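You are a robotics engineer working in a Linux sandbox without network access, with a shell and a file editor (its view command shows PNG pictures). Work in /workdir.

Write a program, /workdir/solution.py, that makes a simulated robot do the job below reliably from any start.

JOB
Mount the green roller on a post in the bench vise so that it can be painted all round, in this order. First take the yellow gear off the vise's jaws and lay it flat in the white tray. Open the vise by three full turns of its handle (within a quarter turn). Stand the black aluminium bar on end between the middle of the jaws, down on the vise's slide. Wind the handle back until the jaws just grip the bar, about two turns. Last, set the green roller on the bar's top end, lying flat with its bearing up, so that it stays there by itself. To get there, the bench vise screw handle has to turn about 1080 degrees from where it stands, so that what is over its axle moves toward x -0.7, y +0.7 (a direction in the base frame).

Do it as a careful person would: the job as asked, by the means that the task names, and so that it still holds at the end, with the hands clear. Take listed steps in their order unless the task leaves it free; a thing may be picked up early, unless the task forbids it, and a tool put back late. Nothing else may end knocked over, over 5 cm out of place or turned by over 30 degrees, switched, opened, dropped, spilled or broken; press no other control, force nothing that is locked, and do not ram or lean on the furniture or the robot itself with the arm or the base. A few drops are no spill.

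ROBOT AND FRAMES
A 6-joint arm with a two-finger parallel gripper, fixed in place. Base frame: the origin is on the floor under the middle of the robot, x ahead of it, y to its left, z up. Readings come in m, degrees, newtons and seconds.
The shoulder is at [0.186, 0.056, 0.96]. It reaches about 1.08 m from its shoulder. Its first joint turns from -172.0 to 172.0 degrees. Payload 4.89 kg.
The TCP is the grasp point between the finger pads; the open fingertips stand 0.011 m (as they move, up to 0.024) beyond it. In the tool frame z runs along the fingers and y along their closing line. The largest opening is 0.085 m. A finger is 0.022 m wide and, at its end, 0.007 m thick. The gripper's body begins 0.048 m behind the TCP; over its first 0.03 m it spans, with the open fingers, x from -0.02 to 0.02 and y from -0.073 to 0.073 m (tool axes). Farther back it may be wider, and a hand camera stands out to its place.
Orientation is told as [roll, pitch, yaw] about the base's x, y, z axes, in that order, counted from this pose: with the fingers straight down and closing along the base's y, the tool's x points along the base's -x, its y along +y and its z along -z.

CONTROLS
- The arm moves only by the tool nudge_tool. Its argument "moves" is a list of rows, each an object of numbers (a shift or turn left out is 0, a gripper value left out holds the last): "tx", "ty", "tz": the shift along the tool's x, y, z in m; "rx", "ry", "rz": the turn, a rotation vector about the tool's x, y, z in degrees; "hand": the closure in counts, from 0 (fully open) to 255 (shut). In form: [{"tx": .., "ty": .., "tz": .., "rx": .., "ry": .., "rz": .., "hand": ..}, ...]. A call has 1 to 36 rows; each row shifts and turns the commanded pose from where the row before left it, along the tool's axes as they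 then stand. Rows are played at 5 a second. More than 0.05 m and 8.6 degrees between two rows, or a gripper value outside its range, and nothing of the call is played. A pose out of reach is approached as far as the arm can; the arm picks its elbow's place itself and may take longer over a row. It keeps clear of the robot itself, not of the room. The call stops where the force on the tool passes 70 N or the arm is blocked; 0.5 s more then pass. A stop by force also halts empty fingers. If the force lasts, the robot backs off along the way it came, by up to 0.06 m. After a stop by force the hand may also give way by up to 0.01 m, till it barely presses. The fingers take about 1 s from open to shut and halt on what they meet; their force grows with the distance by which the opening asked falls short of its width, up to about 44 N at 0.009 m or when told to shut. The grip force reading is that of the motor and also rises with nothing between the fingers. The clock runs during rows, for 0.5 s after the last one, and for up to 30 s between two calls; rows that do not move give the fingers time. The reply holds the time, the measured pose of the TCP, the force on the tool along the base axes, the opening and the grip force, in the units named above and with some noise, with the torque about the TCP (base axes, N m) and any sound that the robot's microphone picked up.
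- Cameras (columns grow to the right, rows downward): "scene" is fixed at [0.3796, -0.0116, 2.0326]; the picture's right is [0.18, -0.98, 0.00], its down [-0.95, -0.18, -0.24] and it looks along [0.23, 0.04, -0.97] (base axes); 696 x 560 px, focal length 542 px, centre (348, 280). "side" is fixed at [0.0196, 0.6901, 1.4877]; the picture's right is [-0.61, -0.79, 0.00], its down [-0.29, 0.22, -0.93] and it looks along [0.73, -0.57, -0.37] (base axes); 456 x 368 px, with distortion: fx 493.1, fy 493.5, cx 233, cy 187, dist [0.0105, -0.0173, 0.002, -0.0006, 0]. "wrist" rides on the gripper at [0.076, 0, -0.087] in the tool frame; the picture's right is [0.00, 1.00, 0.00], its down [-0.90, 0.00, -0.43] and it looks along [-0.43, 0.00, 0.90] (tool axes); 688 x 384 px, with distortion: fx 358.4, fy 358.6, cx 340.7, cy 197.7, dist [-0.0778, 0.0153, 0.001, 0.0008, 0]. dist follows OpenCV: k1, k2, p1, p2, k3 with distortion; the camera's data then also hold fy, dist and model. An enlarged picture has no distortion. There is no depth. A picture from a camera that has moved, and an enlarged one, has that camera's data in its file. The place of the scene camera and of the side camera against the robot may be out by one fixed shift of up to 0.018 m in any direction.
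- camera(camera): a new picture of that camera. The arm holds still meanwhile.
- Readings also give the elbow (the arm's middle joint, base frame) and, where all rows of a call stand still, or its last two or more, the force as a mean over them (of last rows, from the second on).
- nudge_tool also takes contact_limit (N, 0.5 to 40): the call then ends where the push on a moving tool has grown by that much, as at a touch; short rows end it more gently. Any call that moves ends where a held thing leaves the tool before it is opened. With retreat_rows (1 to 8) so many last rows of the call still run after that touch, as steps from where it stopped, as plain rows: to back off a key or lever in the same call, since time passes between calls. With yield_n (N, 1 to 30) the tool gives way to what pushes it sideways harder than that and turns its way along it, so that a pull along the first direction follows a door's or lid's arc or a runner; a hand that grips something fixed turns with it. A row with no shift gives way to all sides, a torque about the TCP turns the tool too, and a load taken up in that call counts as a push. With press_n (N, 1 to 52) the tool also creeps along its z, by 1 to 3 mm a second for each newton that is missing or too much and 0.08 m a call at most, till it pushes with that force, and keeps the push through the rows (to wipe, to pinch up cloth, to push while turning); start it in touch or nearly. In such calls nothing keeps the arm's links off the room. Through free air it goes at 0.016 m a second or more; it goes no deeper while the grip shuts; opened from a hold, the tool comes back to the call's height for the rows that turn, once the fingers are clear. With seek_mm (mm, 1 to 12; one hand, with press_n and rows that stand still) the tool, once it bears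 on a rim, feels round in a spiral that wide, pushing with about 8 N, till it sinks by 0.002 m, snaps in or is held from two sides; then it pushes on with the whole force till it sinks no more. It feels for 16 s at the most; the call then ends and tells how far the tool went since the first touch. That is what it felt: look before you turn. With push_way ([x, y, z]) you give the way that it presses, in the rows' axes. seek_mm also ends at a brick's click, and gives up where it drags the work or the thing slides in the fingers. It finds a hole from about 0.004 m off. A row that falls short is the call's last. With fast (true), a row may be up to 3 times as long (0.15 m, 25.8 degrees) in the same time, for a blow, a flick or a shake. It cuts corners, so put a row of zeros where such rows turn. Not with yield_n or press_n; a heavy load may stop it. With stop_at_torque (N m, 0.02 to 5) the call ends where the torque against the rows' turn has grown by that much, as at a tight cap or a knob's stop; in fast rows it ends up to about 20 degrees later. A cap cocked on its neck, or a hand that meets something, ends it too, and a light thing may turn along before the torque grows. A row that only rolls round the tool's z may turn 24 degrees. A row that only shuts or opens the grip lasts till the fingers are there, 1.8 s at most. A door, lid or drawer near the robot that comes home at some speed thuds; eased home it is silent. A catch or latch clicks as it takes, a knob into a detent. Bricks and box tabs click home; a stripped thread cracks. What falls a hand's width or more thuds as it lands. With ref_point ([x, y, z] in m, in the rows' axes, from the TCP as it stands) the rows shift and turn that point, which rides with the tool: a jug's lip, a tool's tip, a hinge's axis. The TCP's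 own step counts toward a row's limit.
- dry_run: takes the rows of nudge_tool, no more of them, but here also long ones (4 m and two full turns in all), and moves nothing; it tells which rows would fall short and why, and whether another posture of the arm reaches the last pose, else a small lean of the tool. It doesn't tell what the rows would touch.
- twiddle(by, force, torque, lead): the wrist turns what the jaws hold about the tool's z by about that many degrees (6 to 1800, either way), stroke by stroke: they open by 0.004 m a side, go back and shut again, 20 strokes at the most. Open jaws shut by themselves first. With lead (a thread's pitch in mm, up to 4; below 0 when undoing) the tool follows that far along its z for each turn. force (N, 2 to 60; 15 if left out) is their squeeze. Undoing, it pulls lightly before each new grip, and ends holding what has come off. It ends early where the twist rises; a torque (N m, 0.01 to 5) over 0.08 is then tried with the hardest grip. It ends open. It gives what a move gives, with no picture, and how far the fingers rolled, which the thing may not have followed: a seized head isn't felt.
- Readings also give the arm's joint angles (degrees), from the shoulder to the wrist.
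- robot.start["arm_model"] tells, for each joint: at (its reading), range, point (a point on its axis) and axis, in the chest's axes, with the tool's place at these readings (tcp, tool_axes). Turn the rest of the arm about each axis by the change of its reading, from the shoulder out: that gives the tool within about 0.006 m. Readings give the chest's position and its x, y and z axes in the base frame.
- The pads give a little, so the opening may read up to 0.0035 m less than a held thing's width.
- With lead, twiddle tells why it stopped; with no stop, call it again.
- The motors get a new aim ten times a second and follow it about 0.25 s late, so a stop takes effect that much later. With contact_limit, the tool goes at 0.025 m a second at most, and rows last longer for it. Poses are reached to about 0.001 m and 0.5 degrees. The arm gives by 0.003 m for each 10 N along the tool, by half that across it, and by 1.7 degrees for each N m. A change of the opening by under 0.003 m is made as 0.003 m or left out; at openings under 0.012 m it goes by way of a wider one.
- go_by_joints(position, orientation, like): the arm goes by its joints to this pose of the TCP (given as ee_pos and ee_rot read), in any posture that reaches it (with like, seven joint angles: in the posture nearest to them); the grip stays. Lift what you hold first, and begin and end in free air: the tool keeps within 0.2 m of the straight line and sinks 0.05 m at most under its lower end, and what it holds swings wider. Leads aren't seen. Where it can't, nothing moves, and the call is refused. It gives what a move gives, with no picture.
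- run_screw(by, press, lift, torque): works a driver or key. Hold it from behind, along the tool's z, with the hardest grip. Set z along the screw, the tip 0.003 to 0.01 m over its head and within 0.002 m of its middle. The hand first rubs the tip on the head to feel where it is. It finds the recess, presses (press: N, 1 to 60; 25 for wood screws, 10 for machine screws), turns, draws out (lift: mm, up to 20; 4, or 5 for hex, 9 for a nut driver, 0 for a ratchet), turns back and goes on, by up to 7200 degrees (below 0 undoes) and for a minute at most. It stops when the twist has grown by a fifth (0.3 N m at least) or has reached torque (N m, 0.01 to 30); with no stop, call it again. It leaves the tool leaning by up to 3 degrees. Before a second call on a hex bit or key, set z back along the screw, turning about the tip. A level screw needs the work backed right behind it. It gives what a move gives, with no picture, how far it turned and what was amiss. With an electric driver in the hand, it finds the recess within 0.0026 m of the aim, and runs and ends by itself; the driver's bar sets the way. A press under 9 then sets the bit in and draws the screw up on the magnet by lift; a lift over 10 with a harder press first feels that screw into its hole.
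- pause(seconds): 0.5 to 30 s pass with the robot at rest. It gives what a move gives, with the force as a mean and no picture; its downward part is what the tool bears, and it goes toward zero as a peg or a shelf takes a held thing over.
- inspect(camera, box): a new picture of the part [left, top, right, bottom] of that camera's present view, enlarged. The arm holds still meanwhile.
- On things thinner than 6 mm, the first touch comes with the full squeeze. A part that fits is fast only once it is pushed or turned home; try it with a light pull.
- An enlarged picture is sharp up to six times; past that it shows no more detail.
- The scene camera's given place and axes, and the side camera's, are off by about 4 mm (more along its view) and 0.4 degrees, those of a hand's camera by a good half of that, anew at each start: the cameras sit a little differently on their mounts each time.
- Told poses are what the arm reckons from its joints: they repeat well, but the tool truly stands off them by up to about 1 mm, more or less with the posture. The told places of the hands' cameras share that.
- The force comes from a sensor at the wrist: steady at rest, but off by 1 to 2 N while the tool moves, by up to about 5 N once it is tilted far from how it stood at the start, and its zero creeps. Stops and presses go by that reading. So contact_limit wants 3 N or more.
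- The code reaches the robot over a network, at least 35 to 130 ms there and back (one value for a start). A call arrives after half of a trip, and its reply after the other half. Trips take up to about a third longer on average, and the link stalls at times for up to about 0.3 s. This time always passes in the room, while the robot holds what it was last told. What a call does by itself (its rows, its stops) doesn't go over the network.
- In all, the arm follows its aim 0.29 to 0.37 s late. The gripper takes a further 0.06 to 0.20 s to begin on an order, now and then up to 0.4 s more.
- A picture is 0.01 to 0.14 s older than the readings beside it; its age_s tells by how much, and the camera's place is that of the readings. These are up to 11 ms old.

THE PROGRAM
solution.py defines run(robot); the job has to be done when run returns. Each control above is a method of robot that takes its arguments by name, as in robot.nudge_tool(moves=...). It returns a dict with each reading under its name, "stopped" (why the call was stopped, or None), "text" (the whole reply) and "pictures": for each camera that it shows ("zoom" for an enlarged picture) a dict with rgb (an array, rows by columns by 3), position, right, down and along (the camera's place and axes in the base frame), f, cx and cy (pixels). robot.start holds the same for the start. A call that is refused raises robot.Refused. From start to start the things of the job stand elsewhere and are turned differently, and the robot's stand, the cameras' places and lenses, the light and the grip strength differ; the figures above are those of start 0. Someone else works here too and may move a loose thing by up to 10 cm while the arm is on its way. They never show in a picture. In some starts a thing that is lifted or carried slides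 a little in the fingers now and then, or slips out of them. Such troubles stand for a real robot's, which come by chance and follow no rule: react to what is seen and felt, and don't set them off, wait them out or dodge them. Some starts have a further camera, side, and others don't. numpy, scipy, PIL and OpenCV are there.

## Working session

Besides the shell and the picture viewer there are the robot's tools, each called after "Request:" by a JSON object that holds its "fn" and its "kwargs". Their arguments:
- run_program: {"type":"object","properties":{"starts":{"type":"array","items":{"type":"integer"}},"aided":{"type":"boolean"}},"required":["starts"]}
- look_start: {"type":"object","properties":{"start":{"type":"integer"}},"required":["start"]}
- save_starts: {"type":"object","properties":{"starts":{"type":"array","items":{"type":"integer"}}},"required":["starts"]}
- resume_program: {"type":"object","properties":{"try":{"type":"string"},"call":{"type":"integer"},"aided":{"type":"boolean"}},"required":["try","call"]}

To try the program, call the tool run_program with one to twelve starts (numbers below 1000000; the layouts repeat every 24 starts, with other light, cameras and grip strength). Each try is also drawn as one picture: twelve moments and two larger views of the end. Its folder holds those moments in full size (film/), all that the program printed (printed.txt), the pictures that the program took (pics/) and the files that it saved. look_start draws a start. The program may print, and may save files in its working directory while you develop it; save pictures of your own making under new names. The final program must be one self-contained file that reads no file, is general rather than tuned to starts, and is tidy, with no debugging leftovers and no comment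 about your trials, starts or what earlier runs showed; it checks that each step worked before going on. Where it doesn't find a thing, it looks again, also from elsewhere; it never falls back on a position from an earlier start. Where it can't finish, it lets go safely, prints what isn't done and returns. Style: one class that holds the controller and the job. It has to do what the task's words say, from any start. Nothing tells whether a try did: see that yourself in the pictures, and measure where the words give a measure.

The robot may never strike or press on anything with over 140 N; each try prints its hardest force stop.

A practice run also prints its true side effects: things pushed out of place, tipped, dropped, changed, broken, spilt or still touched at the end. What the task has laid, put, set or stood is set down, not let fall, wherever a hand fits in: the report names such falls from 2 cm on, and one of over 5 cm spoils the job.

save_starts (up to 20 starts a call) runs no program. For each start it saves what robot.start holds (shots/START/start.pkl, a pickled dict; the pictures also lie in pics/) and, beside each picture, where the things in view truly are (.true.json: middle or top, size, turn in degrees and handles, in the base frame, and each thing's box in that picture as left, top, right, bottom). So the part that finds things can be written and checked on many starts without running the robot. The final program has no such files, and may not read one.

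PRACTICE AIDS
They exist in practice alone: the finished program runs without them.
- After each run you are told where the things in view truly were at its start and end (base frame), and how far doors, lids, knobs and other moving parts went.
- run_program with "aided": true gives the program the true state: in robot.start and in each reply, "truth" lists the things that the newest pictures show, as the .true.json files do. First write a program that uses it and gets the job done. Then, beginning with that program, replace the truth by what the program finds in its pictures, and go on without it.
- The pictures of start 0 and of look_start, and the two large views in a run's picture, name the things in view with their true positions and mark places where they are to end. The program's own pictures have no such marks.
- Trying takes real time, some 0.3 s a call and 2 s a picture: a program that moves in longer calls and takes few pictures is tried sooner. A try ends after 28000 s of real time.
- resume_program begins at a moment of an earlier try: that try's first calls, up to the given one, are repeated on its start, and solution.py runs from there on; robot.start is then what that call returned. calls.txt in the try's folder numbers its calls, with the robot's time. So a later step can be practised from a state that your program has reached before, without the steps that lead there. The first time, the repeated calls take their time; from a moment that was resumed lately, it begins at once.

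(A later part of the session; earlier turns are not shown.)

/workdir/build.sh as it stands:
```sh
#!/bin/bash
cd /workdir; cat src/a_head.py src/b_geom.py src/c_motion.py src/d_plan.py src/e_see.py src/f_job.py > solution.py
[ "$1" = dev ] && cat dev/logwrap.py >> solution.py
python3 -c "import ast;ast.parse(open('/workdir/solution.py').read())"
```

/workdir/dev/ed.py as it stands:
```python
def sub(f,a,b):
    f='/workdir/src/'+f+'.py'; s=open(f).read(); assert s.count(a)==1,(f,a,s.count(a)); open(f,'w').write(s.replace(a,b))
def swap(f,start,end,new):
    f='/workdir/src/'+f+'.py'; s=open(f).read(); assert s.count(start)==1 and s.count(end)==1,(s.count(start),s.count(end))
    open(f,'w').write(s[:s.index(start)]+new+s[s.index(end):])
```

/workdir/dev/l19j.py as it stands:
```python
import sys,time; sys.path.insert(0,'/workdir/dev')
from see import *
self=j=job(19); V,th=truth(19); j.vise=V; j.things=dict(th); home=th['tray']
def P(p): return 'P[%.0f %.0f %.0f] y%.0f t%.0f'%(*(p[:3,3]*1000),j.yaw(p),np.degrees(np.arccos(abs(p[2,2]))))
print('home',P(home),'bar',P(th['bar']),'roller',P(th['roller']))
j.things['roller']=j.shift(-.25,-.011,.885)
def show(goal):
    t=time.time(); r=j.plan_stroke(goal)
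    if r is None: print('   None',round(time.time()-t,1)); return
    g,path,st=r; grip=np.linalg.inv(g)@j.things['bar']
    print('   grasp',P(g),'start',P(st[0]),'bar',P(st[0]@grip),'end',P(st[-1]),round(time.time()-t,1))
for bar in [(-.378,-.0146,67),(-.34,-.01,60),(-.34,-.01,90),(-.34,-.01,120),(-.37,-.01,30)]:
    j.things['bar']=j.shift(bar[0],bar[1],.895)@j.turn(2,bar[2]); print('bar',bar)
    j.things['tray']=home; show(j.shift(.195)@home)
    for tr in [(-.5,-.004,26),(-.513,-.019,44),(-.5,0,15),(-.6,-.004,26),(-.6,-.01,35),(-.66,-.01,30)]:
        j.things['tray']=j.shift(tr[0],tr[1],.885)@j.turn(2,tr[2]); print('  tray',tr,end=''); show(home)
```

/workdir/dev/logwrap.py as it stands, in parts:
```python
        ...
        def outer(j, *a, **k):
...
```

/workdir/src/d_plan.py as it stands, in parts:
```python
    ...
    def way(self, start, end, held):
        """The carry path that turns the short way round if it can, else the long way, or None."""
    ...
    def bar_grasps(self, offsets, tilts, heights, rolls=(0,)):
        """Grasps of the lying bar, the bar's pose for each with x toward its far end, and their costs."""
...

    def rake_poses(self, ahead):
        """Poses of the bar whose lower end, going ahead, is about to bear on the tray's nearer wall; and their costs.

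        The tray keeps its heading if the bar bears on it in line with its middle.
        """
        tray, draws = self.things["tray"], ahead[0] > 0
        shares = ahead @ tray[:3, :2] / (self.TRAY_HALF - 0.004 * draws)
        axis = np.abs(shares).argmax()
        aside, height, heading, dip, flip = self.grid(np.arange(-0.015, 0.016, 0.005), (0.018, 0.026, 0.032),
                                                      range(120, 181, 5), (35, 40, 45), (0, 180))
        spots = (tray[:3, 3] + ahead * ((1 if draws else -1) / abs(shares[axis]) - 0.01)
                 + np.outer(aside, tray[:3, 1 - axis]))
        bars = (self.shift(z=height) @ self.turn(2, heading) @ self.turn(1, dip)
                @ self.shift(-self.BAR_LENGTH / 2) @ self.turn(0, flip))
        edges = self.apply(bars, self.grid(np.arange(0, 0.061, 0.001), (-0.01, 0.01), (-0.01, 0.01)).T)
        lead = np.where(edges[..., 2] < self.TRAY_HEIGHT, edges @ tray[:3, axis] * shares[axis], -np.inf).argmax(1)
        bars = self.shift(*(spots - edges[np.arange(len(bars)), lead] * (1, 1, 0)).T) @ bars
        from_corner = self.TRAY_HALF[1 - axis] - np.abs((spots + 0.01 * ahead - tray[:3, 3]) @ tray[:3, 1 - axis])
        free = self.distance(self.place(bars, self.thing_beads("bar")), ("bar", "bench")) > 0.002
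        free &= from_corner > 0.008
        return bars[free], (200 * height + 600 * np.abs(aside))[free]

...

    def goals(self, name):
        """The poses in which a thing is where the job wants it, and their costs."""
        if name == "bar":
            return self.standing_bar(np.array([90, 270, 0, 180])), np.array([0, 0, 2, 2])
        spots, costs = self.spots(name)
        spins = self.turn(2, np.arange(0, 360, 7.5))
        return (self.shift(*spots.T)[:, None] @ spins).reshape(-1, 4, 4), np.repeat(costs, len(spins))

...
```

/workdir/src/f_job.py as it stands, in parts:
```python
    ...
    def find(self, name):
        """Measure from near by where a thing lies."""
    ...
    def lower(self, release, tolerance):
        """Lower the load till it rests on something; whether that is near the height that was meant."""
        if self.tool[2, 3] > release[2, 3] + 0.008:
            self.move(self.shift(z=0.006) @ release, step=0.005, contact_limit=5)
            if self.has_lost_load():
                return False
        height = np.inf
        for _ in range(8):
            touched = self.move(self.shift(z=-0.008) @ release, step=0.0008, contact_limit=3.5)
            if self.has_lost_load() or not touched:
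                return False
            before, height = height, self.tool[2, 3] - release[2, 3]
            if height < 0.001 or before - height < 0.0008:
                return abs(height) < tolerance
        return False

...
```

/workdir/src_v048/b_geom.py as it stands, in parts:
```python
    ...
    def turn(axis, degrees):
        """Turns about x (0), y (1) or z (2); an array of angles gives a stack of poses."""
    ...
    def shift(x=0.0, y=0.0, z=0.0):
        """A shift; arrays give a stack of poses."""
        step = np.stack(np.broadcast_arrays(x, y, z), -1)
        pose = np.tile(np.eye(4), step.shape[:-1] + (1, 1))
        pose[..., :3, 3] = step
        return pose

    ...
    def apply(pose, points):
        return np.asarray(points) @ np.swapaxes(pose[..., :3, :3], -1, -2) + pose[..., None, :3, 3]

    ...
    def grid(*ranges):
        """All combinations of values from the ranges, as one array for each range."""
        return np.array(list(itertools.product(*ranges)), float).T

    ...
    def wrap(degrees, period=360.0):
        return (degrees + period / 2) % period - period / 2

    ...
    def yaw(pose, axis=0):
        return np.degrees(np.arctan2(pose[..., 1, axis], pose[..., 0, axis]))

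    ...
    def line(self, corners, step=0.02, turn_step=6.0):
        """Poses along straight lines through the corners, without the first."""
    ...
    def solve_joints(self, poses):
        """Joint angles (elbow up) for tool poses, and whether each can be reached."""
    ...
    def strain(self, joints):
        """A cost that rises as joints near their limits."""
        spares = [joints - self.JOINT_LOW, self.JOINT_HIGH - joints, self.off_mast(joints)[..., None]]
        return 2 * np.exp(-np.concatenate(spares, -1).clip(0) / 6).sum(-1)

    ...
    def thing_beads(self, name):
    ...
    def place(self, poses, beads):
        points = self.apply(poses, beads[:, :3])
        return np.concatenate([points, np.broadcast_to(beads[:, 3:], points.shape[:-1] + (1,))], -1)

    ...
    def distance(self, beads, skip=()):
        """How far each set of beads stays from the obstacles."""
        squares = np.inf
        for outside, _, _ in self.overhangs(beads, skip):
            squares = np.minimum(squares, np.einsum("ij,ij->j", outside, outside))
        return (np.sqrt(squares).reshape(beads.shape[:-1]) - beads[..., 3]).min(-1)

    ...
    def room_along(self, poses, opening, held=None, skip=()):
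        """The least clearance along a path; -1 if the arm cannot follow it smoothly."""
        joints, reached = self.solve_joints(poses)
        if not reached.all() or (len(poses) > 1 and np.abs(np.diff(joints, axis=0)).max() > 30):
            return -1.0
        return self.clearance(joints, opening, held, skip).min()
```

```bash
cd /workdir && cat > /tmp/e1.py <<'EOF'
import sys; sys.path.insert(0,'/workdir/dev')
from ed import *
swap('d_plan','    def rake_poses(self, ahead):','    def goals(self, name):','''    def rake_poses(self, ahead, askew):
        """Poses of the bar whose lower end, going ahead, is about to bear on the tray's nearer wall; and their costs.

        It bears in line with the tray's middle, or so far beside that a tray that stands askew turns back.
        """
        tray, sense = self.things["tray"], np.sign(ahead[0])
        outward = self.turn(2, askew * (1.5 if sense > 0 else -0.6))[:3, :3] @ ahead * sense
        shares = outward @ tray[:3, :2] / (self.TRAY_HALF - 0.004 * (sense > 0))
        normal = tray[:3, np.abs(shares).argmax()] * np.sign(shares[np.abs(shares).argmax()])
        aside, height, heading, dip, flip = self.grid(np.arange(-0.015, 0.016, 0.005), (0.018, 0.026, 0.032),
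                                                      range(120, 181, 5), (35, 40, 45), (0, 180))
        spots = tray[:3, 3] + outward / np.abs(shares).max() + np.outer(aside, np.cross(normal, (0, 0, 1)))
        bars = (self.shift(z=height) @ self.turn(2, heading) @ self.turn(1, dip)
                @ self.shift(-self.BAR_LENGTH / 2) @ self.turn(0, flip))
        edges = self.apply(bars, self.grid(np.arange(0, 0.061, 0.001), (-0.01, 0.01), (-0.01, 0.01)).T)
        lead = np.where(edges[..., 2] < self.TRAY_HEIGHT, sense * edges @ normal, -np.inf).argmax(1)
        bars = self.shift(*(spots - 0.01 * ahead - edges[np.arange(len(bars)), lead] * (1, 1, 0)).T) @ bars
        free = self.distance(self.place(bars, self.thing_beads("bar")), ("bar", "bench")) > 0.002
        return bars[free], (200 * height + 600 * np.abs(aside))[free]

    def plan_stroke(self, goal):
        """How to take the bar by one end and bring the tray nearer to the goal with the other; or None."""
        step = (goal - self.things["tray"])[:3, 3]
        ahead, length = step / np.linalg.norm(step), min(np.linalg.norm(step), 0.1)
        bars, costs = self.rake_poses(ahead, self.wrap(self.yaw(self.things["tray"]) - self.yaw(goal), 180))
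        grasps, lying, take = self.bar_grasps((0.05,), (-80, -70, -60, 60, 70, 80), (0.002,))
        grasps, lying, take = (part[np.isfinite(take)] for part in (grasps, lying, take))
        ends = self.shift(*np.outer(ahead, (0, length + 0.01, length)))
        poses = ends[:, None, None] @ bars[:, None] @ np.linalg.inv(lying) @ grasps
        joints, reached = self.solve_joints(poses)
        costs = np.where(reached.all(0), costs[:, None] + take + self.strain(joints).max(0), np.inf)
        for best in np.argsort(costs, None)[:min(40, np.isfinite(costs).sum())]:
            i, j = np.unravel_index(best, costs.shape)
            held = "bar", np.linalg.inv(grasps[j]) @ self.things["bar"]
            stroke = self.line(poses[:, i, j], 0.005)
            if self.room_along(stroke, self.BAR_WIDTH, held, ("tray", "gear")) > 0.002:
                path = self.way(grasps[j], poses[0, i, j], held)
                if path is not None:
                    return grasps[j], path, stroke
        return None

''')
EOF
python3 /tmp/e1.py; ./build.sh dev; awk 'length>120' src/*.py; python3 dev/l19j.py | head -16
```

```text
home P[-691 1 885] y-155 t0 bar P[-362 -19 895] y41 t0 roller P[-487 5 885] y-180 t0
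bar (-0.378, -0.0146, 67)
   grasp P[-403 -73 908] y67 t60 start P[-573 -61 986] y-40 t80 bar P[-617 -25 956] y140 t40 end P[-478 -61 986] y-40 t80 0.1
  tray (-0.5, -0.004, 26)   grasp P[-403 -73 908] y67 t60 start P[-347 -80 981] y-50 t75 bar P[-382 -38 945] y130 t45 end P[-442 -77 981] y-50 t75 0.1
  tray (-0.513, -0.019, 44)   grasp P[-403 -73 908] y67 t60 start P[-382 -119 981] y-45 t75 bar P[-421 -81 945] y135 t45 end P[-477 -108 981] y-45 t75 0.1
  tray (-0.5, 0, 15)   grasp P[-403 -73 908] y67 t60 start P[-355 -66 981] y-50 t75 bar P[-390 -25 945] y130 t45 end P[-450 -66 981] y-50 t75 0.1
  tray (-0.6, -0.004, 26)   grasp P[-403 -73 908] y67 t60 start P[-440 -75 981] y-45 t75 bar P[-478 -37 945] y135 t45 end P[-526 -71 981] y-45 t75 0.1
  tray (-0.6, -0.01, 35)   grasp P[-403 -73 908] y67 t60 start P[-450 -101 981] y-40 t75 bar P[-491 -67 945] y140 t45 end P[-536 -91 981] y-40 t75 0.1
  tray (-0.66, -0.01, 30)   grasp P[-403 -73 908] y67 t60 start P[-518 -113 981] y-40 t75 bar P[-560 -78 945] y140 t45 end P[-545 -103 981] y-40 t75 0.1
bar (-0.34, -0.01, 60)
   grasp P[-372 -65 908] y60 t60 start P[-578 -66 986] y-45 t80 bar P[-618 -26 956] y135 t40 end P[-483 -66 986] y-45 t80 0.2
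  tray (-0.5, -0.004, 26)   grasp P[-372 -65 908] y60 t60 start P[-347 -80 981] y-50 t75 bar P[-382 -38 945] y130 t45 end P[-442 -77 981] y-50 t75 0.1
  tray (-0.513, -0.019, 44)   grasp P[-372 -65 908] y60 t60 start P[-382 -119 981] y-45 t75 bar P[-420 -81 945] y135 t45 end P[-477 -108 981] y-45 t75 0.1
  tray (-0.5, 0, 15)   grasp P[-372 -65 908] y60 t60 start P[-355 -66 981] y-50 t75 bar P[-390 -25 945] y130 t45 end P[-450 -66 981] y-50 t75 0.1
  tray (-0.6, -0.004, 26)   grasp P[-372 -65 908] y60 t60 start P[-440 -75 981] y-45 t75 bar P[-478 -37 945] y135 t45 end P[-526 -71 981] y-45 t75 0.1
  tray (-0.6, -0.01, 35)   grasp P[-372 -65 908] y60 t60 start P[-450 -101 981] y-40 t75 bar P[-491 -67 945] y140 t45 end P[-536 -91 981] y-40 t75 0.1
```

Request:
{"fn": "run_program", "kwargs": {"starts": [19,43]}}

```text
start 19: the program ran to its end; ended at 829 s after 368 calls; force stops 0; side effects: none; picture: runs/050_start19/film.png
truly, at the start (base frame, m): printed gear middle [0.27, -0.8, 1.051], turned -180.0 degrees; flake tray top [0.964, -0.796, 0.889], turned -65.0 degrees; bench vise screw handle middle [0.187, -0.795, 0.927], turned to 360.0 degrees (shut -1080.0, open 5400.0); profile offcut middle [0.635, -0.776, 0.895], turned -139.0 degrees; printed roller middle [0.76, -0.8, 0.893], turned -180.0 degrees
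truly, at the end (base frame, m): printed gear middle [0.977, -0.777, 0.898], turned 151.0 degrees; flake tray top [0.954, -0.783, 0.889], turned -77.0 degrees; bench vise screw handle middle [0.183, -0.774, 0.932], turned to 690.7 degrees (shut -1080.0, open 5400.0); profile offcut middle [0.263, -0.792, 1.025], turned -90.0 degrees; printed roller middle [0.262, -0.79, 1.093], turned 134.0 degrees; second printed roller bearing middle [0.262, -0.79, 1.104], slid to 0.0 (shut 0.0, open 0.006); bench vise jaw middle [0.291, -0.795, 0.965], slid to 0.0077 (shut -0.012, open 0.06); green-trim printer print button middle [0.421, -1.067, 1.296], slid to -0.0 (shut 0.0, open 0.003); green-trim printer home button middle [0.448, -1.067, 1.296], slid to -0.0 (shut 0.0, open 0.003); green-trim printer unload button middle [0.475, -1.067, 1.296], slid to -0.0 (shut 0.0, open 0.003); green-trim printer load button middle [0.502, -1.067, 1.296], slid to -0.0 (shut 0.0, open 0.003); green-trim printer heat button middle [0.529, -1.067, 1.296], slid to -0.0 (shut 0.0, open 0.003); green-trim printer print head middle [0.545, -1.034, 1.103], slid to 0.0 (shut -0.08, open 0.14); green-trim printer feed tube middle [0.643, -0.993, 1.244]
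truly, parts that move: bench vise screw handle turns from -1080 (shut) to 5400 (open) degrees: 360 at the start, 360 to 1438.6 on the way, 690.7 at the end; bench vise jaw slides from -12 (shut) to 60 (open) mm: 4 at the start, 4 to 16 on the way, 7.7 at the end; green-trim printer print button slides from 0 (shut) to 3 (open) mm: -0 at the start, -0 to -0 on the way, -0 at the end; green-trim printer home button slides from 0 (shut) to 3 (open) mm: -0 at the start, -0 to -0 on the way, -0 at the end; green-trim printer print head slides from -80 (shut) to 140 (open) mm: 0 at the start, 0 to 0 on the way, 0 at the end; green-trim printer unload button slides from 0 (shut) to 3 (open) mm: -0 at the start, -0 to -0 on the way, -0 at the end; green-trim printer load button slides from 0 (shut) to 3 (open) mm: -0 at the start, -0 to -0 on the way, -0 at the end; green-trim printer heat button slides from 0 (shut) to 3 (open) mm: -0 at the start, -0 to -0 on the way, -0 at the end
The roller is mounted on the bar.

start 43: the program ran to its end; ended at 873 s after 410 calls; force stops 0; side effects: none; picture: runs/050_start43/film.png
truly, at the start (base frame, m): printed gear middle [0.27, -0.8, 1.051], turned 180.0 degrees; flake tray top [0.964, -0.796, 0.889], turned -65.0 degrees; bench vise screw handle middle [0.186, -0.795, 0.927], turned to 360.0 degrees (shut -1080.0, open 5400.0); profile offcut middle [0.635, -0.776, 0.895], turned -139.0 degrees; bench vise jaws top [0.267, -0.795, 0.977], turned 180.0 degrees; printed roller middle [0.76, -0.8, 0.893], turned 180.0 degrees
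truly, at the end (base frame, m): printed gear middle [0.958, -0.791, 0.898], turned 154.0 degrees; flake tray top [0.96, -0.79, 0.889], turned -76.0 degrees; bench vise screw handle middle [0.183, -0.77, 0.935], turned to 684.9 degrees (shut -1080.0, open 5400.0); profile offcut middle [0.263, -0.789, 1.025], turned -90.0 degrees; printed roller middle [0.264, -0.789, 1.093], turned 135.0 degrees; second printed roller bearing middle [0.264, -0.789, 1.104], slid to 0.0 (shut 0.0, open 0.006); bench vise jaw middle [0.29, -0.795, 0.965], slid to 0.0076 (shut -0.012, open 0.06); green-trim printer print button middle [0.421, -1.067, 1.296], slid to -0.0 (shut 0.0, open 0.003); green-trim printer home button middle [0.448, -1.067, 1.296], slid to -0.0 (shut 0.0, open 0.003); green-trim printer unload button middle [0.475, -1.067, 1.296], slid to -0.0 (shut 0.0, open 0.003); green-trim printer load button middle [0.502, -1.067, 1.296], slid to -0.0 (shut 0.0, open 0.003); green-trim printer heat button middle [0.529, -1.067, 1.296], slid to -0.0 (shut 0.0, open 0.003); green-trim printer print head middle [0.545, -1.034, 1.103], slid to 0.0 (shut -0.08, open 0.14); green-trim printer feed tube middle [0.643, -0.993, 1.244]
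truly, parts that move: bench vise screw handle turns from -1080 (shut) to 5400 (open) degrees: 360 at the start, 360 to 1438.1 on the way, 684.9 at the end; bench vise jaw slides from -12 (shut) to 60 (open) mm: 4 at the start, 4 to 16 on the way, 7.6 at the end; green-trim printer print button slides from 0 (shut) to 3 (open) mm: -0 at the start, -0 to -0 on the way, -0 at the end; green-trim printer home button slides from 0 (shut) to 3 (open) mm: -0 at the start, -0 to -0 on the way, -0 at the end; green-trim printer print head slides from -80 (shut) to 140 (open) mm: 0 at the start, 0 to 0 on the way, 0 at the end; green-trim printer unload button slides from 0 (shut) to 3 (open) mm: -0 at the start, -0 to -0 on the way, -0 at the end; green-trim printer load button slides from 0 (shut) to 3 (open) mm: -0 at the start, -0 to -0 on the way, -0 at the end; green-trim printer bed slides from -20 (shut) to 120 (open) mm: -0 at the start, -0 to -0 on the way, -0 at the end
The roller is mounted on the bar.
```

```bash
cd /workdir; cp -r src src_v050; for r in 050_start19 050_start43; do echo $r; cut -c1-170 runs/$r/log.txt | grep -E 'find tray|take |lower|has_slid.*True|lost|move_tray' | uniq | cut -c1-150; done
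```

```text
050_start19
 #9 [25] find tray -> P[-689.6   -1.2  885. ] y26 t0.0  (1.0s)
   #21 [63] take roller fn -> (arr(14, 4, 4), P[-252.4  -18.9  907.4] y75 t56.0) grip [-13.4   0.   20.2] load P[-487.1    3.4  883.8] y-75 t0.4 gap 0
     #25 [72] lower P[-252.4  -18.9  907.4] y75 t56.0 0.018 -> True dz -0.8 (0.0s)
     #34 [82] find tray -> P[-689.3   -2.1  885. ] y26 t0.0  (1.1s)
     #51 [108] take bar fn -> (arr(5, 4, 4), P[-343.9  -31.9  917.5] y56 t35.5) grip [14.7 -0.7 36.4] load P[-327.7   17.5  898.1] y42 t0.1 gap 0.0207
       #55 [113] lower P[-343.9  -31.9  917.5] y56 t35.5 0.018 -> True dz 3.3 (0.0s)
     #61 [127] find tray -> P[-689.    -0.8  885. ] y26 t0.0  (1.2s)
     #71 [149] take bar fn -> (arr(28, 4, 4), arr(24, 4, 4)) grip [20.  -0.  61.4] load P[-341.    -2.   894.6] y68 t0.3 gap 0.0201 42.5N (0.9s)
       #80 [177] lower P[-460.   -73.2  908.4] y90 t60.0 0.018 -> True dz -0.7 (0.0s)
     #85 [186] find tray -> P[-599.3   -4.6  885. ] y36 t0.0  (1.4s)
     #100 [223] take bar fn -> (arr(7, 4, 4), P[-403.8  -66.8  912.6] y65 t45.0) grip [27.9  0.  52.7] load P[-458.8  -10.4  894.8] y90 t0.0 gap 0.020
       #103 [228] lower P[-403.8  -66.8  912.6] y65 t45.0 0.018 -> True dz 0.1 (0.0s)
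     #108 [235] find tray -> P[-599.5   -4.6  885. ] y36 t0.0  (1.6s)
     #117 [249] take bar fn -> (arr(28, 4, 4), arr(24, 4, 4)) grip [20.   0.  61.4] load P[-379.3  -14.7  895.2] y66 t0.2 gap 0.0201 42.6N (1.0s)
       #126 [277] lower P[-371.6  -64.7  908.4] y60 t60.0 0.018 -> True dz -0.1 (0.0s)
     #131 [284] find tray -> P[-517.1    6.7  885. ] y51 t0.0  (1.0s)
   #131 [284] move_tray P[-444.6   -1.2  885. ] y26 t0.0 fn -> None  (17.5s)
 #139 [305] take gear fn -> (arr(30, 4, 4), P[-525.6  -20.8  921.5] y142 t51.0, True) grip [-18.5  -0.   28.9] load P[   2.3    5.2 1041.8] y-45 t0.2 
   #144 [318] lower P[-525.6  -20.8  921.5] y142 t51.0 0.018 -> True dz 0.2 (0.0s)
   #152 [326] find tray -> P[-516.     6.1  885. ] y51 t0.0  (1.3s)
   #162 [347] take bar fn -> (arr(28, 4, 4), arr(25, 4, 4)) grip [20.  -0.  61.4] load P[-339.2   -9.9  895.1] y60 t0.0 gap 0.0201 42.7N (1.0s)
     #171 [371] lower P[-371.6  -64.7  908.4] y60 t60.0 0.018 -> True dz 0.4 (0.0s)
   #176 [378] find tray -> P[-540.4    9.9  885. ] y43 t0.0  (1.9s)
   #185 [393] take bar fn -> (arr(28, 4, 4), arr(24, 4, 4)) grip [20.   0.  61.4] load P[-339.3  -10.6  894.8] y59 t0.2 gap 0.0201 43.3N (1.1s)
     #194 [416] lower P[-371.6  -64.7  908.4] y60 t60.0 0.018 -> True dz 0.0 (0.0s)
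   #200 [431] find tray -> P[-547.2    9.4  885. ] y39 t0.0  (1.1s)
   #210 [454] take bar fn -> (arr(28, 4, 4), arr(24, 4, 4)) grip [20.  -0.  61.4] load P[-339.7  -10.9  894.9] y60 t0.4 gap 0.0201 43.2N (0.7s)
     #219 [476] lower P[-371.6  -64.7  908.4] y60 t60.0 0.018 -> True dz 0.1 (0.0s)
   #225 [492] find tray -> P[-550.8    9.9  885. ] y35 t0.0  (0.7s)
   #235 [513] take bar fn -> (arr(28, 4, 4), arr(25, 4, 4)) grip [20.  -0.  61.4] load P[-338.8  -10.8  895.4] y61 t0.4 gap 0.0201 42.6N (0.7s)
     #244 [540] lower P[-430.   -73.2  908.4] y90 t60.0 0.018 -> True dz 0.4 (0.0s)
   #250 [555] find tray -> P[-631.1   -9.3  885. ] y19 t0.0  (1.0s)
   #260 [576] take bar fn -> (arr(5, 4, 4), P[-403.9  -66.8  912.6] y65 t45.0) grip [27.9  0.  52.7] load P[-428.4  -11.5  895.6] y90 t0.2 gap 0.0201 
     #263 [580] lower P[-403.9  -66.8  912.6] y65 t45.0 0.018 -> True dz 0.8 (0.0s)
   #269 [595] find tray -> P[-632.1   -9.7  885. ] y19 t0.0  (0.8s)
   #279 [616] take bar fn -> (arr(29, 4, 4), arr(16, 4, 4)) grip [20.   0.  61.4] load P[-378.2  -14.8  894.3] y66 t0.3 gap 0.0201 42.9N (0.8s)
     #288 [642] lower P[-345.3  -41.6  908.4] y150 t60.0 0.018 -> True dz -0.7 (0.0s)
   #293 [649] find tray -> P[-678.6  -14.   885. ] y14 t0.0  (1.1s)
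 #293 [649] move_tray P[-689.6   -1.2  885. ] y26 t0.0 fn -> None  (16.9s)
 #313 [710] take bar fn -> (arr(25, 4, 4), P[  14.   -17.2 1075. ] y-90 t50.0, True) grip [27.2  0.  45.3] load P[-400.8  -11.5  895.4] y151 t0.3 gap 
   #316 [717] has_slid -> True grip [27.   0.  49.4] load P[  14.8    4.1 1116.9] y-132 t89.9 gap 0.0201 43.0N (0.1s)
   #321 [728] lower P[  14.   -20.9 1077.3] y-90 t50.4 0.018 -> True dz -1.4 (0.0s)
 #356 [808] take roller fn -> (arr(19, 4, 4), P[   7.7   -4.8 1109.8] y37 t20.0, True) grip [-5.9  0.  24.2] load P[-248.8   -9.8  885. ] y-127 t0.2 g
   #361 [820] lower P[   7.7   -4.8 1109.8] y37 t20.0 0.005 -> True dz 0.3 (0.0s)
050_start43
 #9 [21] find tray -> P[-689.5   -3.6  885. ] y26 t0.0  (1.0s)
   #21 [53] take roller fn -> (arr(14, 4, 4), P[-252.4  -18.9  907.4] y75 t56.0) grip [-13.4   0.   20.2] load P[-487.3    2.   884.2] y-75 t0.4 gap 0
     #25 [62] lower P[-252.4  -18.9  907.4] y75 t56.0 0.018 -> True dz -0.8 (0.0s)
     #34 [74] find tray -> P[-690.6   -4.1  885. ] y25 t0.0  (1.2s)
     #48 [99] take bar fn -> (arr(5, 4, 4), P[-392.5  -65.1  912.2] y61 t24.8) grip [44.2 -2.4 31.7] load P[-361.3  -22.   895.5] y41 t0.4 gap 0.0200 
       #52 [106] lower P[-392.5  -65.1  912.2] y61 t24.8 0.018 -> True dz 4.3 (0.0s)
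     #58 [121] find tray -> P[-690.    -3.8  885. ] y26 t0.0  (1.4s)
     #68 [143] take bar fn -> (arr(29, 4, 4), arr(24, 4, 4)) grip [20.   0.  61.4] load P[-379.9  -14.7  894.9] y68 t0.2 gap 0.0200 33.8N (0.9s)
       #77 [172] lower P[-460.   -73.2  908.4] y90 t60.0 0.018 -> True dz 0.7 (0.0s)
     #82 [181] find tray -> P[-601.6   -8.1  885. ] y37 t0.0  (1.5s)
     #91 [196] take bar fn -> (arr(8, 4, 4), P[-404.2  -66.6  912.6] y65 t45.0) grip [27.9  0.  52.7] load P[-460.6  -10.   894.8] y90 t0.1 gap 0.0200
       #94 [201] lower P[-404.2  -66.6  912.6] y65 t45.0 0.018 -> True dz -0.2 (0.0s)
     #99 [208] find tray -> P[-601.4   -7.8  885. ] y37 t0.0  (1.5s)
     #108 [222] take bar fn -> (arr(29, 4, 4), arr(26, 4, 4)) grip [20.   0.  61.4] load P[-379.6  -15.2  895. ] y64 t0.2 gap 0.0200 33.5N (1.0s)
       #117 [251] lower P[-371.6  -64.7  908.4] y60 t60.0 0.018 -> True dz 0.2 (0.0s)
     #122 [259] find tray -> P[-519.8    5.   885. ] y49 t0.0  (1.3s)
     #131 [273] take bar fn -> (arr(28, 4, 4), arr(10, 4, 4)) grip [20.   0.  61.4] load P[-338.9   -7.4  895.4] y60 t0.4 gap 0.0200 33.8N (0.7s)
       #140 [298] lower P[-371.6  -64.7  908.4] y60 t60.0 0.018 -> True dz 0.1 (0.0s)
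     #145 [306] find tray -> P[-506.4    5.6  885. ] y48 t0.0  (1.5s)
   #145 [306] move_tray P[-494.5   -3.6  885. ] y26 t0.0 fn -> None  (20.3s)
 #153 [328] take gear fn -> (arr(29, 4, 4), P[-497.8   -1.   921.5] y142 t51.0, True) grip [-18.5  -0.   28.9] load P[   3.9    4.8 1042. ] y-45 t0.2 
   #158 [340] lower P[-497.8   -1.   921.5] y142 t51.0 0.018 -> True dz -0.0 (0.0s)
   #166 [348] find tray -> P[-507.     6.1  885. ] y48 t0.0  (0.9s)
   #176 [369] take bar fn -> (arr(28, 4, 4), arr(25, 4, 4)) grip [20.   0.  61.4] load P[-340.2  -10.5  894.7] y60 t0.2 gap 0.0200 34.5N (1.0s)
   #180 [374] has_lost_load -> True  (0.0s)
   #183 [381] find tray -> P[-506.7    5.6  885. ] y48 t0.0  (1.3s)
   #198 [401] take bar fn -> (arr(4, 4, 4), P[-394.4  -70.2  912.6] y75 t45.0) grip [27.9 -0.  52.7] load P[-368.8    9.1  896.1] y75 t0.2 gap 0.0200 
     #202 [407] lower P[-394.4  -70.2  912.6] y75 t45.0 0.018 -> True dz 2.4 (0.0s)
   #210 [418] find tray -> P[-506.6    5.5  885. ] y48 t0.0  (5.1s)
   #224 [439] take bar fn -> (arr(29, 4, 4), arr(26, 4, 4)) grip [20.  -0.  61.4] load P[-380.7  -14.6  895.7] y75 t0.3 gap 0.0200 33.5N (1.4s)
     #233 [465] lower P[-430.   -73.2  908.4] y90 t60.0 0.018 -> True dz -0.7 (0.0s)
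   #238 [473] find tray -> P[-544.5   10.7  885. ] y37 t0.0  (1.2s)
   #247 [485] take bar fn -> (arr(5, 4, 4), P[-403.9  -66.7  912.6] y65 t45.0) grip [27.9  0.  52.7] load P[-430.   -10.2  893.9] y91 t0.2 gap 0.0200 
     #250 [491] lower P[-403.9  -66.7  912.6] y65 t45.0 0.018 -> True dz -0.8 (0.0s)
   #263 [517] find tray -> P[-544.7   11.3  885. ] y37 t0.0  (5.5s)
   #273 [539] take bar fn -> (arr(28, 4, 4), arr(26, 4, 4)) grip [20.   0.  61.4] load P[-381.7  -15.1  895.8] y65 t0.1 gap 0.0200 34.5N (0.8s)
     #282 [566] lower P[-430.   -73.2  908.4] y90 t60.0 0.018 -> True dz 0.7 (0.0s)
   #288 [582] find tray -> P[-629.1   -1.   885. ] y14 t0.0  (1.0s)
   #298 [603] take bar fn -> (arr(5, 4, 4), P[-404.4  -66.5  912.6] y65 t45.0) grip [27.9 -0.  52.7] load P[-430.1   -9.1  894.1] y90 t0.2 gap 0.0200 
     #301 [608] lower P[-404.4  -66.5  912.6] y65 t45.0 0.018 -> True dz -0.6 (0.0s)
   #307 [623] find tray -> P[-628.8   -1.3  885. ] y14 t0.0  (1.1s)
   #317 [645] take bar fn -> (arr(28, 4, 4), arr(17, 4, 4)) grip [20.   0.  61.4] load P[-379.8  -14.3  895.8] y64 t0.1 gap 0.0200 34.1N (0.8s)
     #327 [673] lower P[-430.   -73.2  908.4] y90 t60.0 0.018 -> True dz 0.7 (0.0s)
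   #332 [680] find tray -> P[-687.   -10.1  885. ] y14 t0.0  (1.4s)
 #332 [680] move_tray P[-689.5   -3.6  885. ] y26 t0.0 fn -> None  (30.1s)
 #354 [751] take bar fn -> (arr(32, 4, 4), P[  14.   -15.7 1077.5] y-90 t40.0, True) grip [21.7  0.  50.3] load P[-430.6   -8.2  895.2] y90 t0.4 gap 0
   #357 [759] has_slid -> True grip [20.1  0.  59.1] load P[  15.5    5.1 1113.3] y90 t82.2 gap 0.0200 34.1N (0.1s)
   #362 [770] lower P[  14.   -14.3 1085.8] y-90 t32.0 0.018 -> True dz -4.3 (0.0s)
 #398 [853] take roller fn -> (arr(19, 4, 4), P[   8.4   -6.7 1109.8] y45 t20.0, True) grip [-5.9  0.  24.2] load P[-249.2   -9.7  885.3] y-120 t0.2 g
   #403 [864] lower P[   8.4   -6.7 1109.8] y45 t20.0 0.005 -> True dz 0.5 (0.0s)
```

View /workdir/runs/050_start19/film.png

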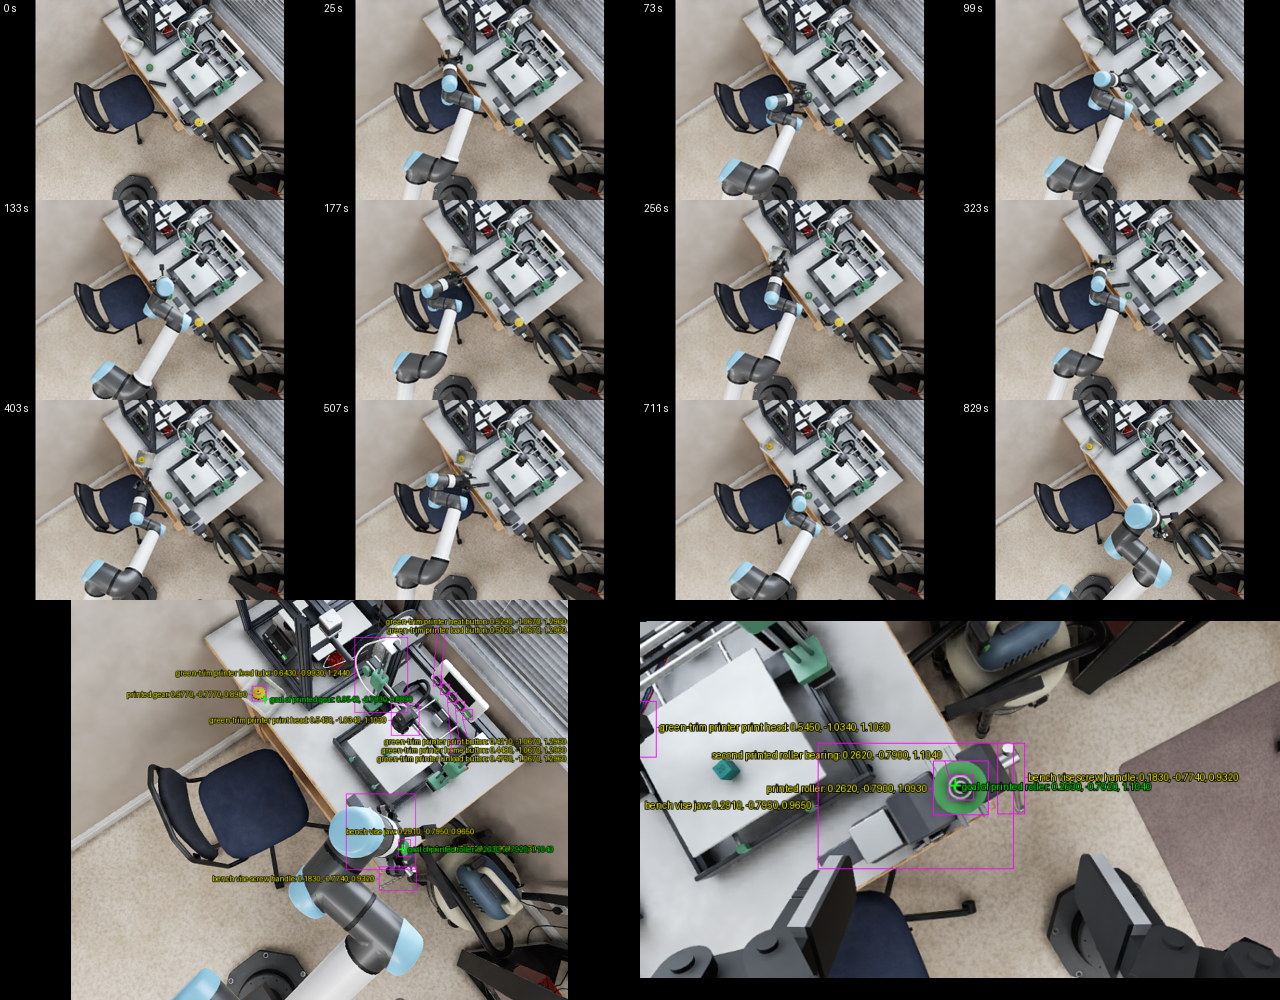

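```bash
cd /workdir && cat > /tmp/e1.py <<'EOF'
import sys; sys.path.insert(0,'/workdir/dev')
from ed import *
sub('d_plan','''        It bears in line with the tray's middle, or so far beside that a tray that stands askew turns back.
''','''        It bears in line with the tray's middle, or so far beside that a push turns back a tray that stands askew.
''')
sub('d_plan','self.turn(2, askew * (1.5 if sense > 0 else -0.6))','self.turn(2, -0.6 * askew)')
sub('f_job','''        for _ in range(8):
            self.find("tray")''','''        for _ in range(14):
            self.find("tray")''')
EOF
python3 /tmp/e1.py; ./build.sh dev; awk 'length>120' src/*.py
```

```text
(no output)
```

Request:
{"fn": "run_program", "kwargs": {"starts": [67,91,115,139]}}

```text
start 67: the program ran to its end; ended at 729 s after 317 calls; force stops 0; side effects: none; picture: runs/051_start67/film.png
truly, at the start (base frame, m): printed gear middle [0.27, -0.8, 1.051], turned 180.0 degrees; flake tray top [0.964, -0.796, 0.889], turned -65.0 degrees; bench vise screw handle middle [0.186, -0.795, 0.927], turned to 360.0 degrees (shut -1080.0, open 5400.0); profile offcut middle [0.635, -0.776, 0.895], turned -139.0 degrees; printed roller middle [0.76, -0.8, 0.893], turned 180.0 degrees
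truly, at the end (base frame, m): printed gear middle [0.956, -0.783, 0.898], turned -161.0 degrees; flake tray top [0.957, -0.785, 0.889], turned -67.0 degrees; bench vise screw handle middle [0.183, -0.77, 0.935], turned to 684.8 degrees (shut -1080.0, open 5400.0); profile offcut middle [0.263, -0.792, 1.025], turned 90.0 degrees; printed roller middle [0.263, -0.79, 1.093], turned 135.0 degrees; second printed roller bearing middle [0.263, -0.79, 1.104], slid to 0.0 (shut 0.0, open 0.006); bench vise jaw middle [0.29, -0.795, 0.965], slid to 0.0076 (shut -0.012, open 0.06); green-trim printer print button middle [0.421, -1.067, 1.296], slid to -0.0 (shut 0.0, open 0.003); green-trim printer home button middle [0.448, -1.067, 1.296], slid to -0.0 (shut 0.0, open 0.003); green-trim printer unload button middle [0.475, -1.067, 1.296], slid to -0.0 (shut 0.0, open 0.003); green-trim printer load button middle [0.502, -1.067, 1.296], slid to -0.0 (shut 0.0, open 0.003); green-trim printer heat button middle [0.529, -1.067, 1.296], slid to -0.0 (shut 0.0, open 0.003); green-trim printer print head middle [0.545, -1.034, 1.103], slid to 0.0 (shut -0.08, open 0.14); green-trim printer feed tube middle [0.643, -0.993, 1.244]
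truly, parts that move: bench vise screw handle turns from -1080 (shut) to 5400 (open) degrees: 360 at the start, 360 to 1438.1 on the way, 684.8 at the end; bench vise jaw slides from -12 (shut) to 60 (open) mm: 4 at the start, 4 to 16 on the way, 7.6 at the end; green-trim printer print button slides from 0 (shut) to 3 (open) mm: -0 at the start, -0 to -0 on the way, -0 at the end; green-trim printer home button slides from 0 (shut) to 3 (open) mm: -0 at the start, -0 to -0 on the way, -0 at the end; green-trim printer print head slides from -80 (shut) to 140 (open) mm: 0 at the start, 0 to 0 on the way, 0 at the end; green-trim printer unload button slides from 0 (shut) to 3 (open) mm: -0 at the start, -0 to -0 on the way, -0 at the end; green-trim printer load button slides from 0 (shut) to 3 (open) mm: -0 at the start, -0 to -0 on the way, -0 at the end; green-trim printer bed slides from -20 (shut) to 120 (open) mm: -0 at the start, -0 to -0 on the way, -0 at the end
The roller is mounted on the bar.

start 91: the program ran to its end; ended at 383 s after 181 calls; force stops 0; side effects: flake tray was pushed out of place; picture: runs/051_start91/film.png
truly, at the start (base frame, m): printed gear middle [0.27, -0.8, 1.051], turned 180.0 degrees; flake tray top [0.964, -0.796, 0.889], turned -65.0 degrees; bench vise screw handle middle [0.186, -0.795, 0.927], turned to 360.0 degrees (shut -1080.0, open 5400.0); profile offcut middle [0.635, -0.776, 0.895], turned -139.0 degrees; printed roller middle [0.76, -0.8, 0.893], turned 180.0 degrees
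truly, at the end (base frame, m): printed gear middle [0.814, -0.817, 0.898], turned -167.0 degrees; flake tray top [0.81, -0.811, 0.889], turned -48.0 degrees; bench vise screw handle middle [0.186, -0.795, 0.927], turned to 360.0 degrees (shut -1080.0, open 5400.0); profile offcut middle [0.703, -0.79, 0.895], turned -91.0 degrees; bench vise jaws top [0.267, -0.795, 0.977], turned 180.0 degrees; printed roller middle [0.523, -0.785, 0.893], turned 150.0 degrees; second printed roller bearing middle [0.523, -0.785, 0.904], slid to 0.0 (shut 0.0, open 0.006); test cube middle [0.515, -0.975, 0.973], turned -170.0 degrees; flake tray middle [0.81, -0.811, 0.905], turned -48.0 degrees; green-trim printer feed tube middle [0.643, -0.993, 1.244]; green-trim printer print head middle [0.545, -1.034, 1.103], slid to 0.0 (shut -0.08, open 0.14); green-trim printer gantry middle [0.565, -1.056, 1.1], slid to -0.0 (shut -0.09, open 0.095); green-trim printer bed middle [0.515, -1.005, 0.954], slid to -0.0 (shut -0.02, open 0.12); bench vise jaw middle [0.294, -0.795, 0.965], slid to 0.004 (shut -0.012, open 0.06); green-trim printer head cable middle [0.593, -1.129, 1.102]; green-trim printer heat button middle [0.529, -1.067, 1.296], slid to -0.0 (shut 0.0, open 0.003)
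truly, parts that move: bench vise screw handle turns from -1080 (shut) to 5400 (open) degrees: 360 at the start, 360 to 360 on the way, 360 at the end; bench vise jaw slides from -12 (shut) to 60 (open) mm: 4 at the start, 4 to 4 on the way, 4 at the end; green-trim printer print button slides from 0 (shut) to 3 (open) mm: -0 at the start, -0 to -0 on the way, -0 at the end; green-trim printer home button slides from 0 (shut) to 3 (open) mm: -0 at the start, -0 to -0 on the way, -0 at the end; green-trim printer unload button slides from 0 (shut) to 3 (open) mm: -0 at the start, -0 to -0 on the way, -0 at the end; green-trim printer print head slides from -80 (shut) to 140 (open) mm: 0 at the start, 0 to 0 on the way, 0 at the end; green-trim printer load button slides from 0 (shut) to 3 (open) mm: -0 at the start, -0 to -0 on the way, -0 at the end; green-trim printer heat button slides from 0 (shut) to 3 (open) mm: -0 at the start, -0 to -0 on the way, -0 at the end
Stopped: the arm cannot bring the bar from where it lies to its place. Not done: lay the gear in the tray; open the vise by three turns; stand the bar between the jaws; wind the jaws onto the bar; set the roller on the bar.

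start 115: the program ran to its end; ended at 1057 s after 468 calls; force stops 0; side effects: none; picture: runs/051_start115/film.png
truly, at the start (base frame, m): printed gear middle [0.27, -0.8, 1.051], turned 180.0 degrees; flake tray top [0.964, -0.796, 0.889], turned -65.0 degrees; bench vise screw handle middle [0.186, -0.795, 0.927], turned to 360.0 degrees (shut -1080.0, open 5400.0); profile offcut middle [0.635, -0.776, 0.895], turned -139.0 degrees; printed roller middle [0.76, -0.8, 0.893], turned 180.0 degrees
truly, at the end (base frame, m): printed gear middle [0.958, -0.789, 0.898], turned -178.0 degrees; flake tray top [0.959, -0.787, 0.889], turned -76.0 degrees; bench vise screw handle middle [0.183, -0.774, 0.932], turned to 690.9 degrees (shut -1080.0, open 5400.0); profile offcut middle [0.263, -0.791, 1.025], turned 90.0 degrees; printed roller middle [0.264, -0.791, 1.093], turned 118.0 degrees; second printed roller bearing middle [0.264, -0.791, 1.104], slid to 0.0 (shut 0.0, open 0.006); bench vise jaw middle [0.29, -0.795, 0.965], slid to 0.0077 (shut -0.012, open 0.06); green-trim printer print button middle [0.421, -1.067, 1.296], slid to -0.0 (shut 0.0, open 0.003); green-trim printer home button middle [0.448, -1.067, 1.296], slid to -0.0 (shut 0.0, open 0.003); green-trim printer unload button middle [0.475, -1.067, 1.296], slid to -0.0 (shut 0.0, open 0.003); green-trim printer load button middle [0.502, -1.067, 1.296], slid to -0.0 (shut 0.0, open 0.003); green-trim printer heat button middle [0.529, -1.067, 1.296], slid to -0.0 (shut 0.0, open 0.003); green-trim printer print head middle [0.545, -1.034, 1.103], slid to 0.0 (shut -0.08, open 0.14); green-trim printer feed tube middle [0.643, -0.993, 1.244]; test cube middle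 [0.515, -0.975, 0.973], turned -170.0 degrees
truly, parts that move: bench vise screw handle turns from -1080 (shut) to 5400 (open) degrees: 360 at the start, 360 to 1438.4 on the way, 690.9 at the end; bench vise jaw slides from -12 (shut) to 60 (open) mm: 4 at the start, 4 to 16 on the way, 7.7 at the end; green-trim printer print button slides from 0 (shut) to 3 (open) mm: -0 at the start, -0 to -0 on the way, -0 at the end; green-trim printer home button slides from 0 (shut) to 3 (open) mm: -0 at the start, -0 to -0 on the way, -0 at the end; green-trim printer print head slides from -80 (shut) to 140 (open) mm: 0 at the start, 0 to 0 on the way, 0 at the end; green-trim printer unload button slides from 0 (shut) to 3 (open) mm: -0 at the start, -0 to -0 on the way, -0 at the end; green-trim printer load button slides from 0 (shut) to 3 (open) mm: -0 at the start, -0 to -0 on the way, -0 at the end; green-trim printer bed slides from -20 (shut) to 120 (open) mm: -0 at the start, -0 to -0 on the way, -0 at the end
The roller is mounted on the bar.

start 139: the program ran to its end; ended at 747 s after 336 calls; force stops 0; side effects: none; picture: runs/051_start139/film.png
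truly, at the start (base frame, m): printed gear middle [0.27, -0.8, 1.051], turned -180.0 degrees; flake tray top [0.964, -0.796, 0.889], turned -65.0 degrees; bench vise screw handle middle [0.187, -0.795, 0.927], turned to 360.0 degrees (shut -1080.0, open 5400.0); profile offcut middle [0.635, -0.776, 0.895], turned -139.0 degrees; bench vise jaws top [0.267, -0.795, 0.977], turned -180.0 degrees; printed roller middle [0.76, -0.8, 0.893], turned -180.0 degrees
truly, at the end (base frame, m): printed gear middle [0.959, -0.803, 0.898], turned 178.0 degrees; flake tray top [0.957, -0.795, 0.889], turned -66.0 degrees; bench vise screw handle middle [0.183, -0.774, 0.932], turned to 690.8 degrees (shut -1080.0, open 5400.0); profile offcut middle [0.263, -0.795, 1.025], turned -90.0 degrees; bench vise jaws top [0.267, -0.795, 0.977], turned -180.0 degrees; printed roller middle [0.263, -0.794, 1.093], turned 135.0 degrees; second printed roller bearing middle [0.263, -0.794, 1.104], slid to 0.0 (shut 0.0, open 0.006); bench vise jaw middle [0.291, -0.795, 0.965], slid to 0.0077 (shut -0.012, open 0.06); green-trim printer print button middle [0.421, -1.067, 1.296], slid to -0.0 (shut 0.0, open 0.003); green-trim printer home button middle [0.448, -1.067, 1.296], slid to -0.0 (shut 0.0, open 0.003); green-trim printer unload button middle [0.475, -1.067, 1.296], slid to -0.0 (shut 0.0, open 0.003); green-trim printer load button middle [0.502, -1.067, 1.296], slid to -0.0 (shut 0.0, open 0.003); green-trim printer heat button middle [0.529, -1.067, 1.296], slid to -0.0 (shut 0.0, open 0.003); green-trim printer print head middle [0.545, -1.034, 1.103], slid to 0.0 (shut -0.08, open 0.14); green-trim printer feed tube middle [0.643, -0.993, 1.244]; test cube middle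 [0.515, -0.975, 0.973], turned -170.0 degrees
truly, parts that move: bench vise screw handle turns from -1080 (shut) to 5400 (open) degrees: 360 at the start, 360 to 1438.7 on the way, 690.8 at the end; bench vise jaw slides from -12 (shut) to 60 (open) mm: 4 at the start, 4 to 16 on the way, 7.7 at the end; green-trim printer print button slides from 0 (shut) to 3 (open) mm: -0 at the start, -0 to -0 on the way, -0 at the end; green-trim printer home button slides from 0 (shut) to 3 (open) mm: -0 at the start, -0 to -0 on the way, -0 at the end; green-trim printer print head slides from -80 (shut) to 140 (open) mm: 0 at the start, 0 to 0 on the way, 0 at the end; green-trim printer unload button slides from 0 (shut) to 3 (open) mm: -0 at the start, -0 to -0 on the way, -0 at the end; green-trim printer load button slides from 0 (shut) to 3 (open) mm: -0 at the start, -0 to -0 on the way, -0 at the end; green-trim printer heat button slides from 0 (shut) to 3 (open) mm: -0 at the start, -0 to -0 on the way, -0 at the end
The roller is mounted on the bar.
```

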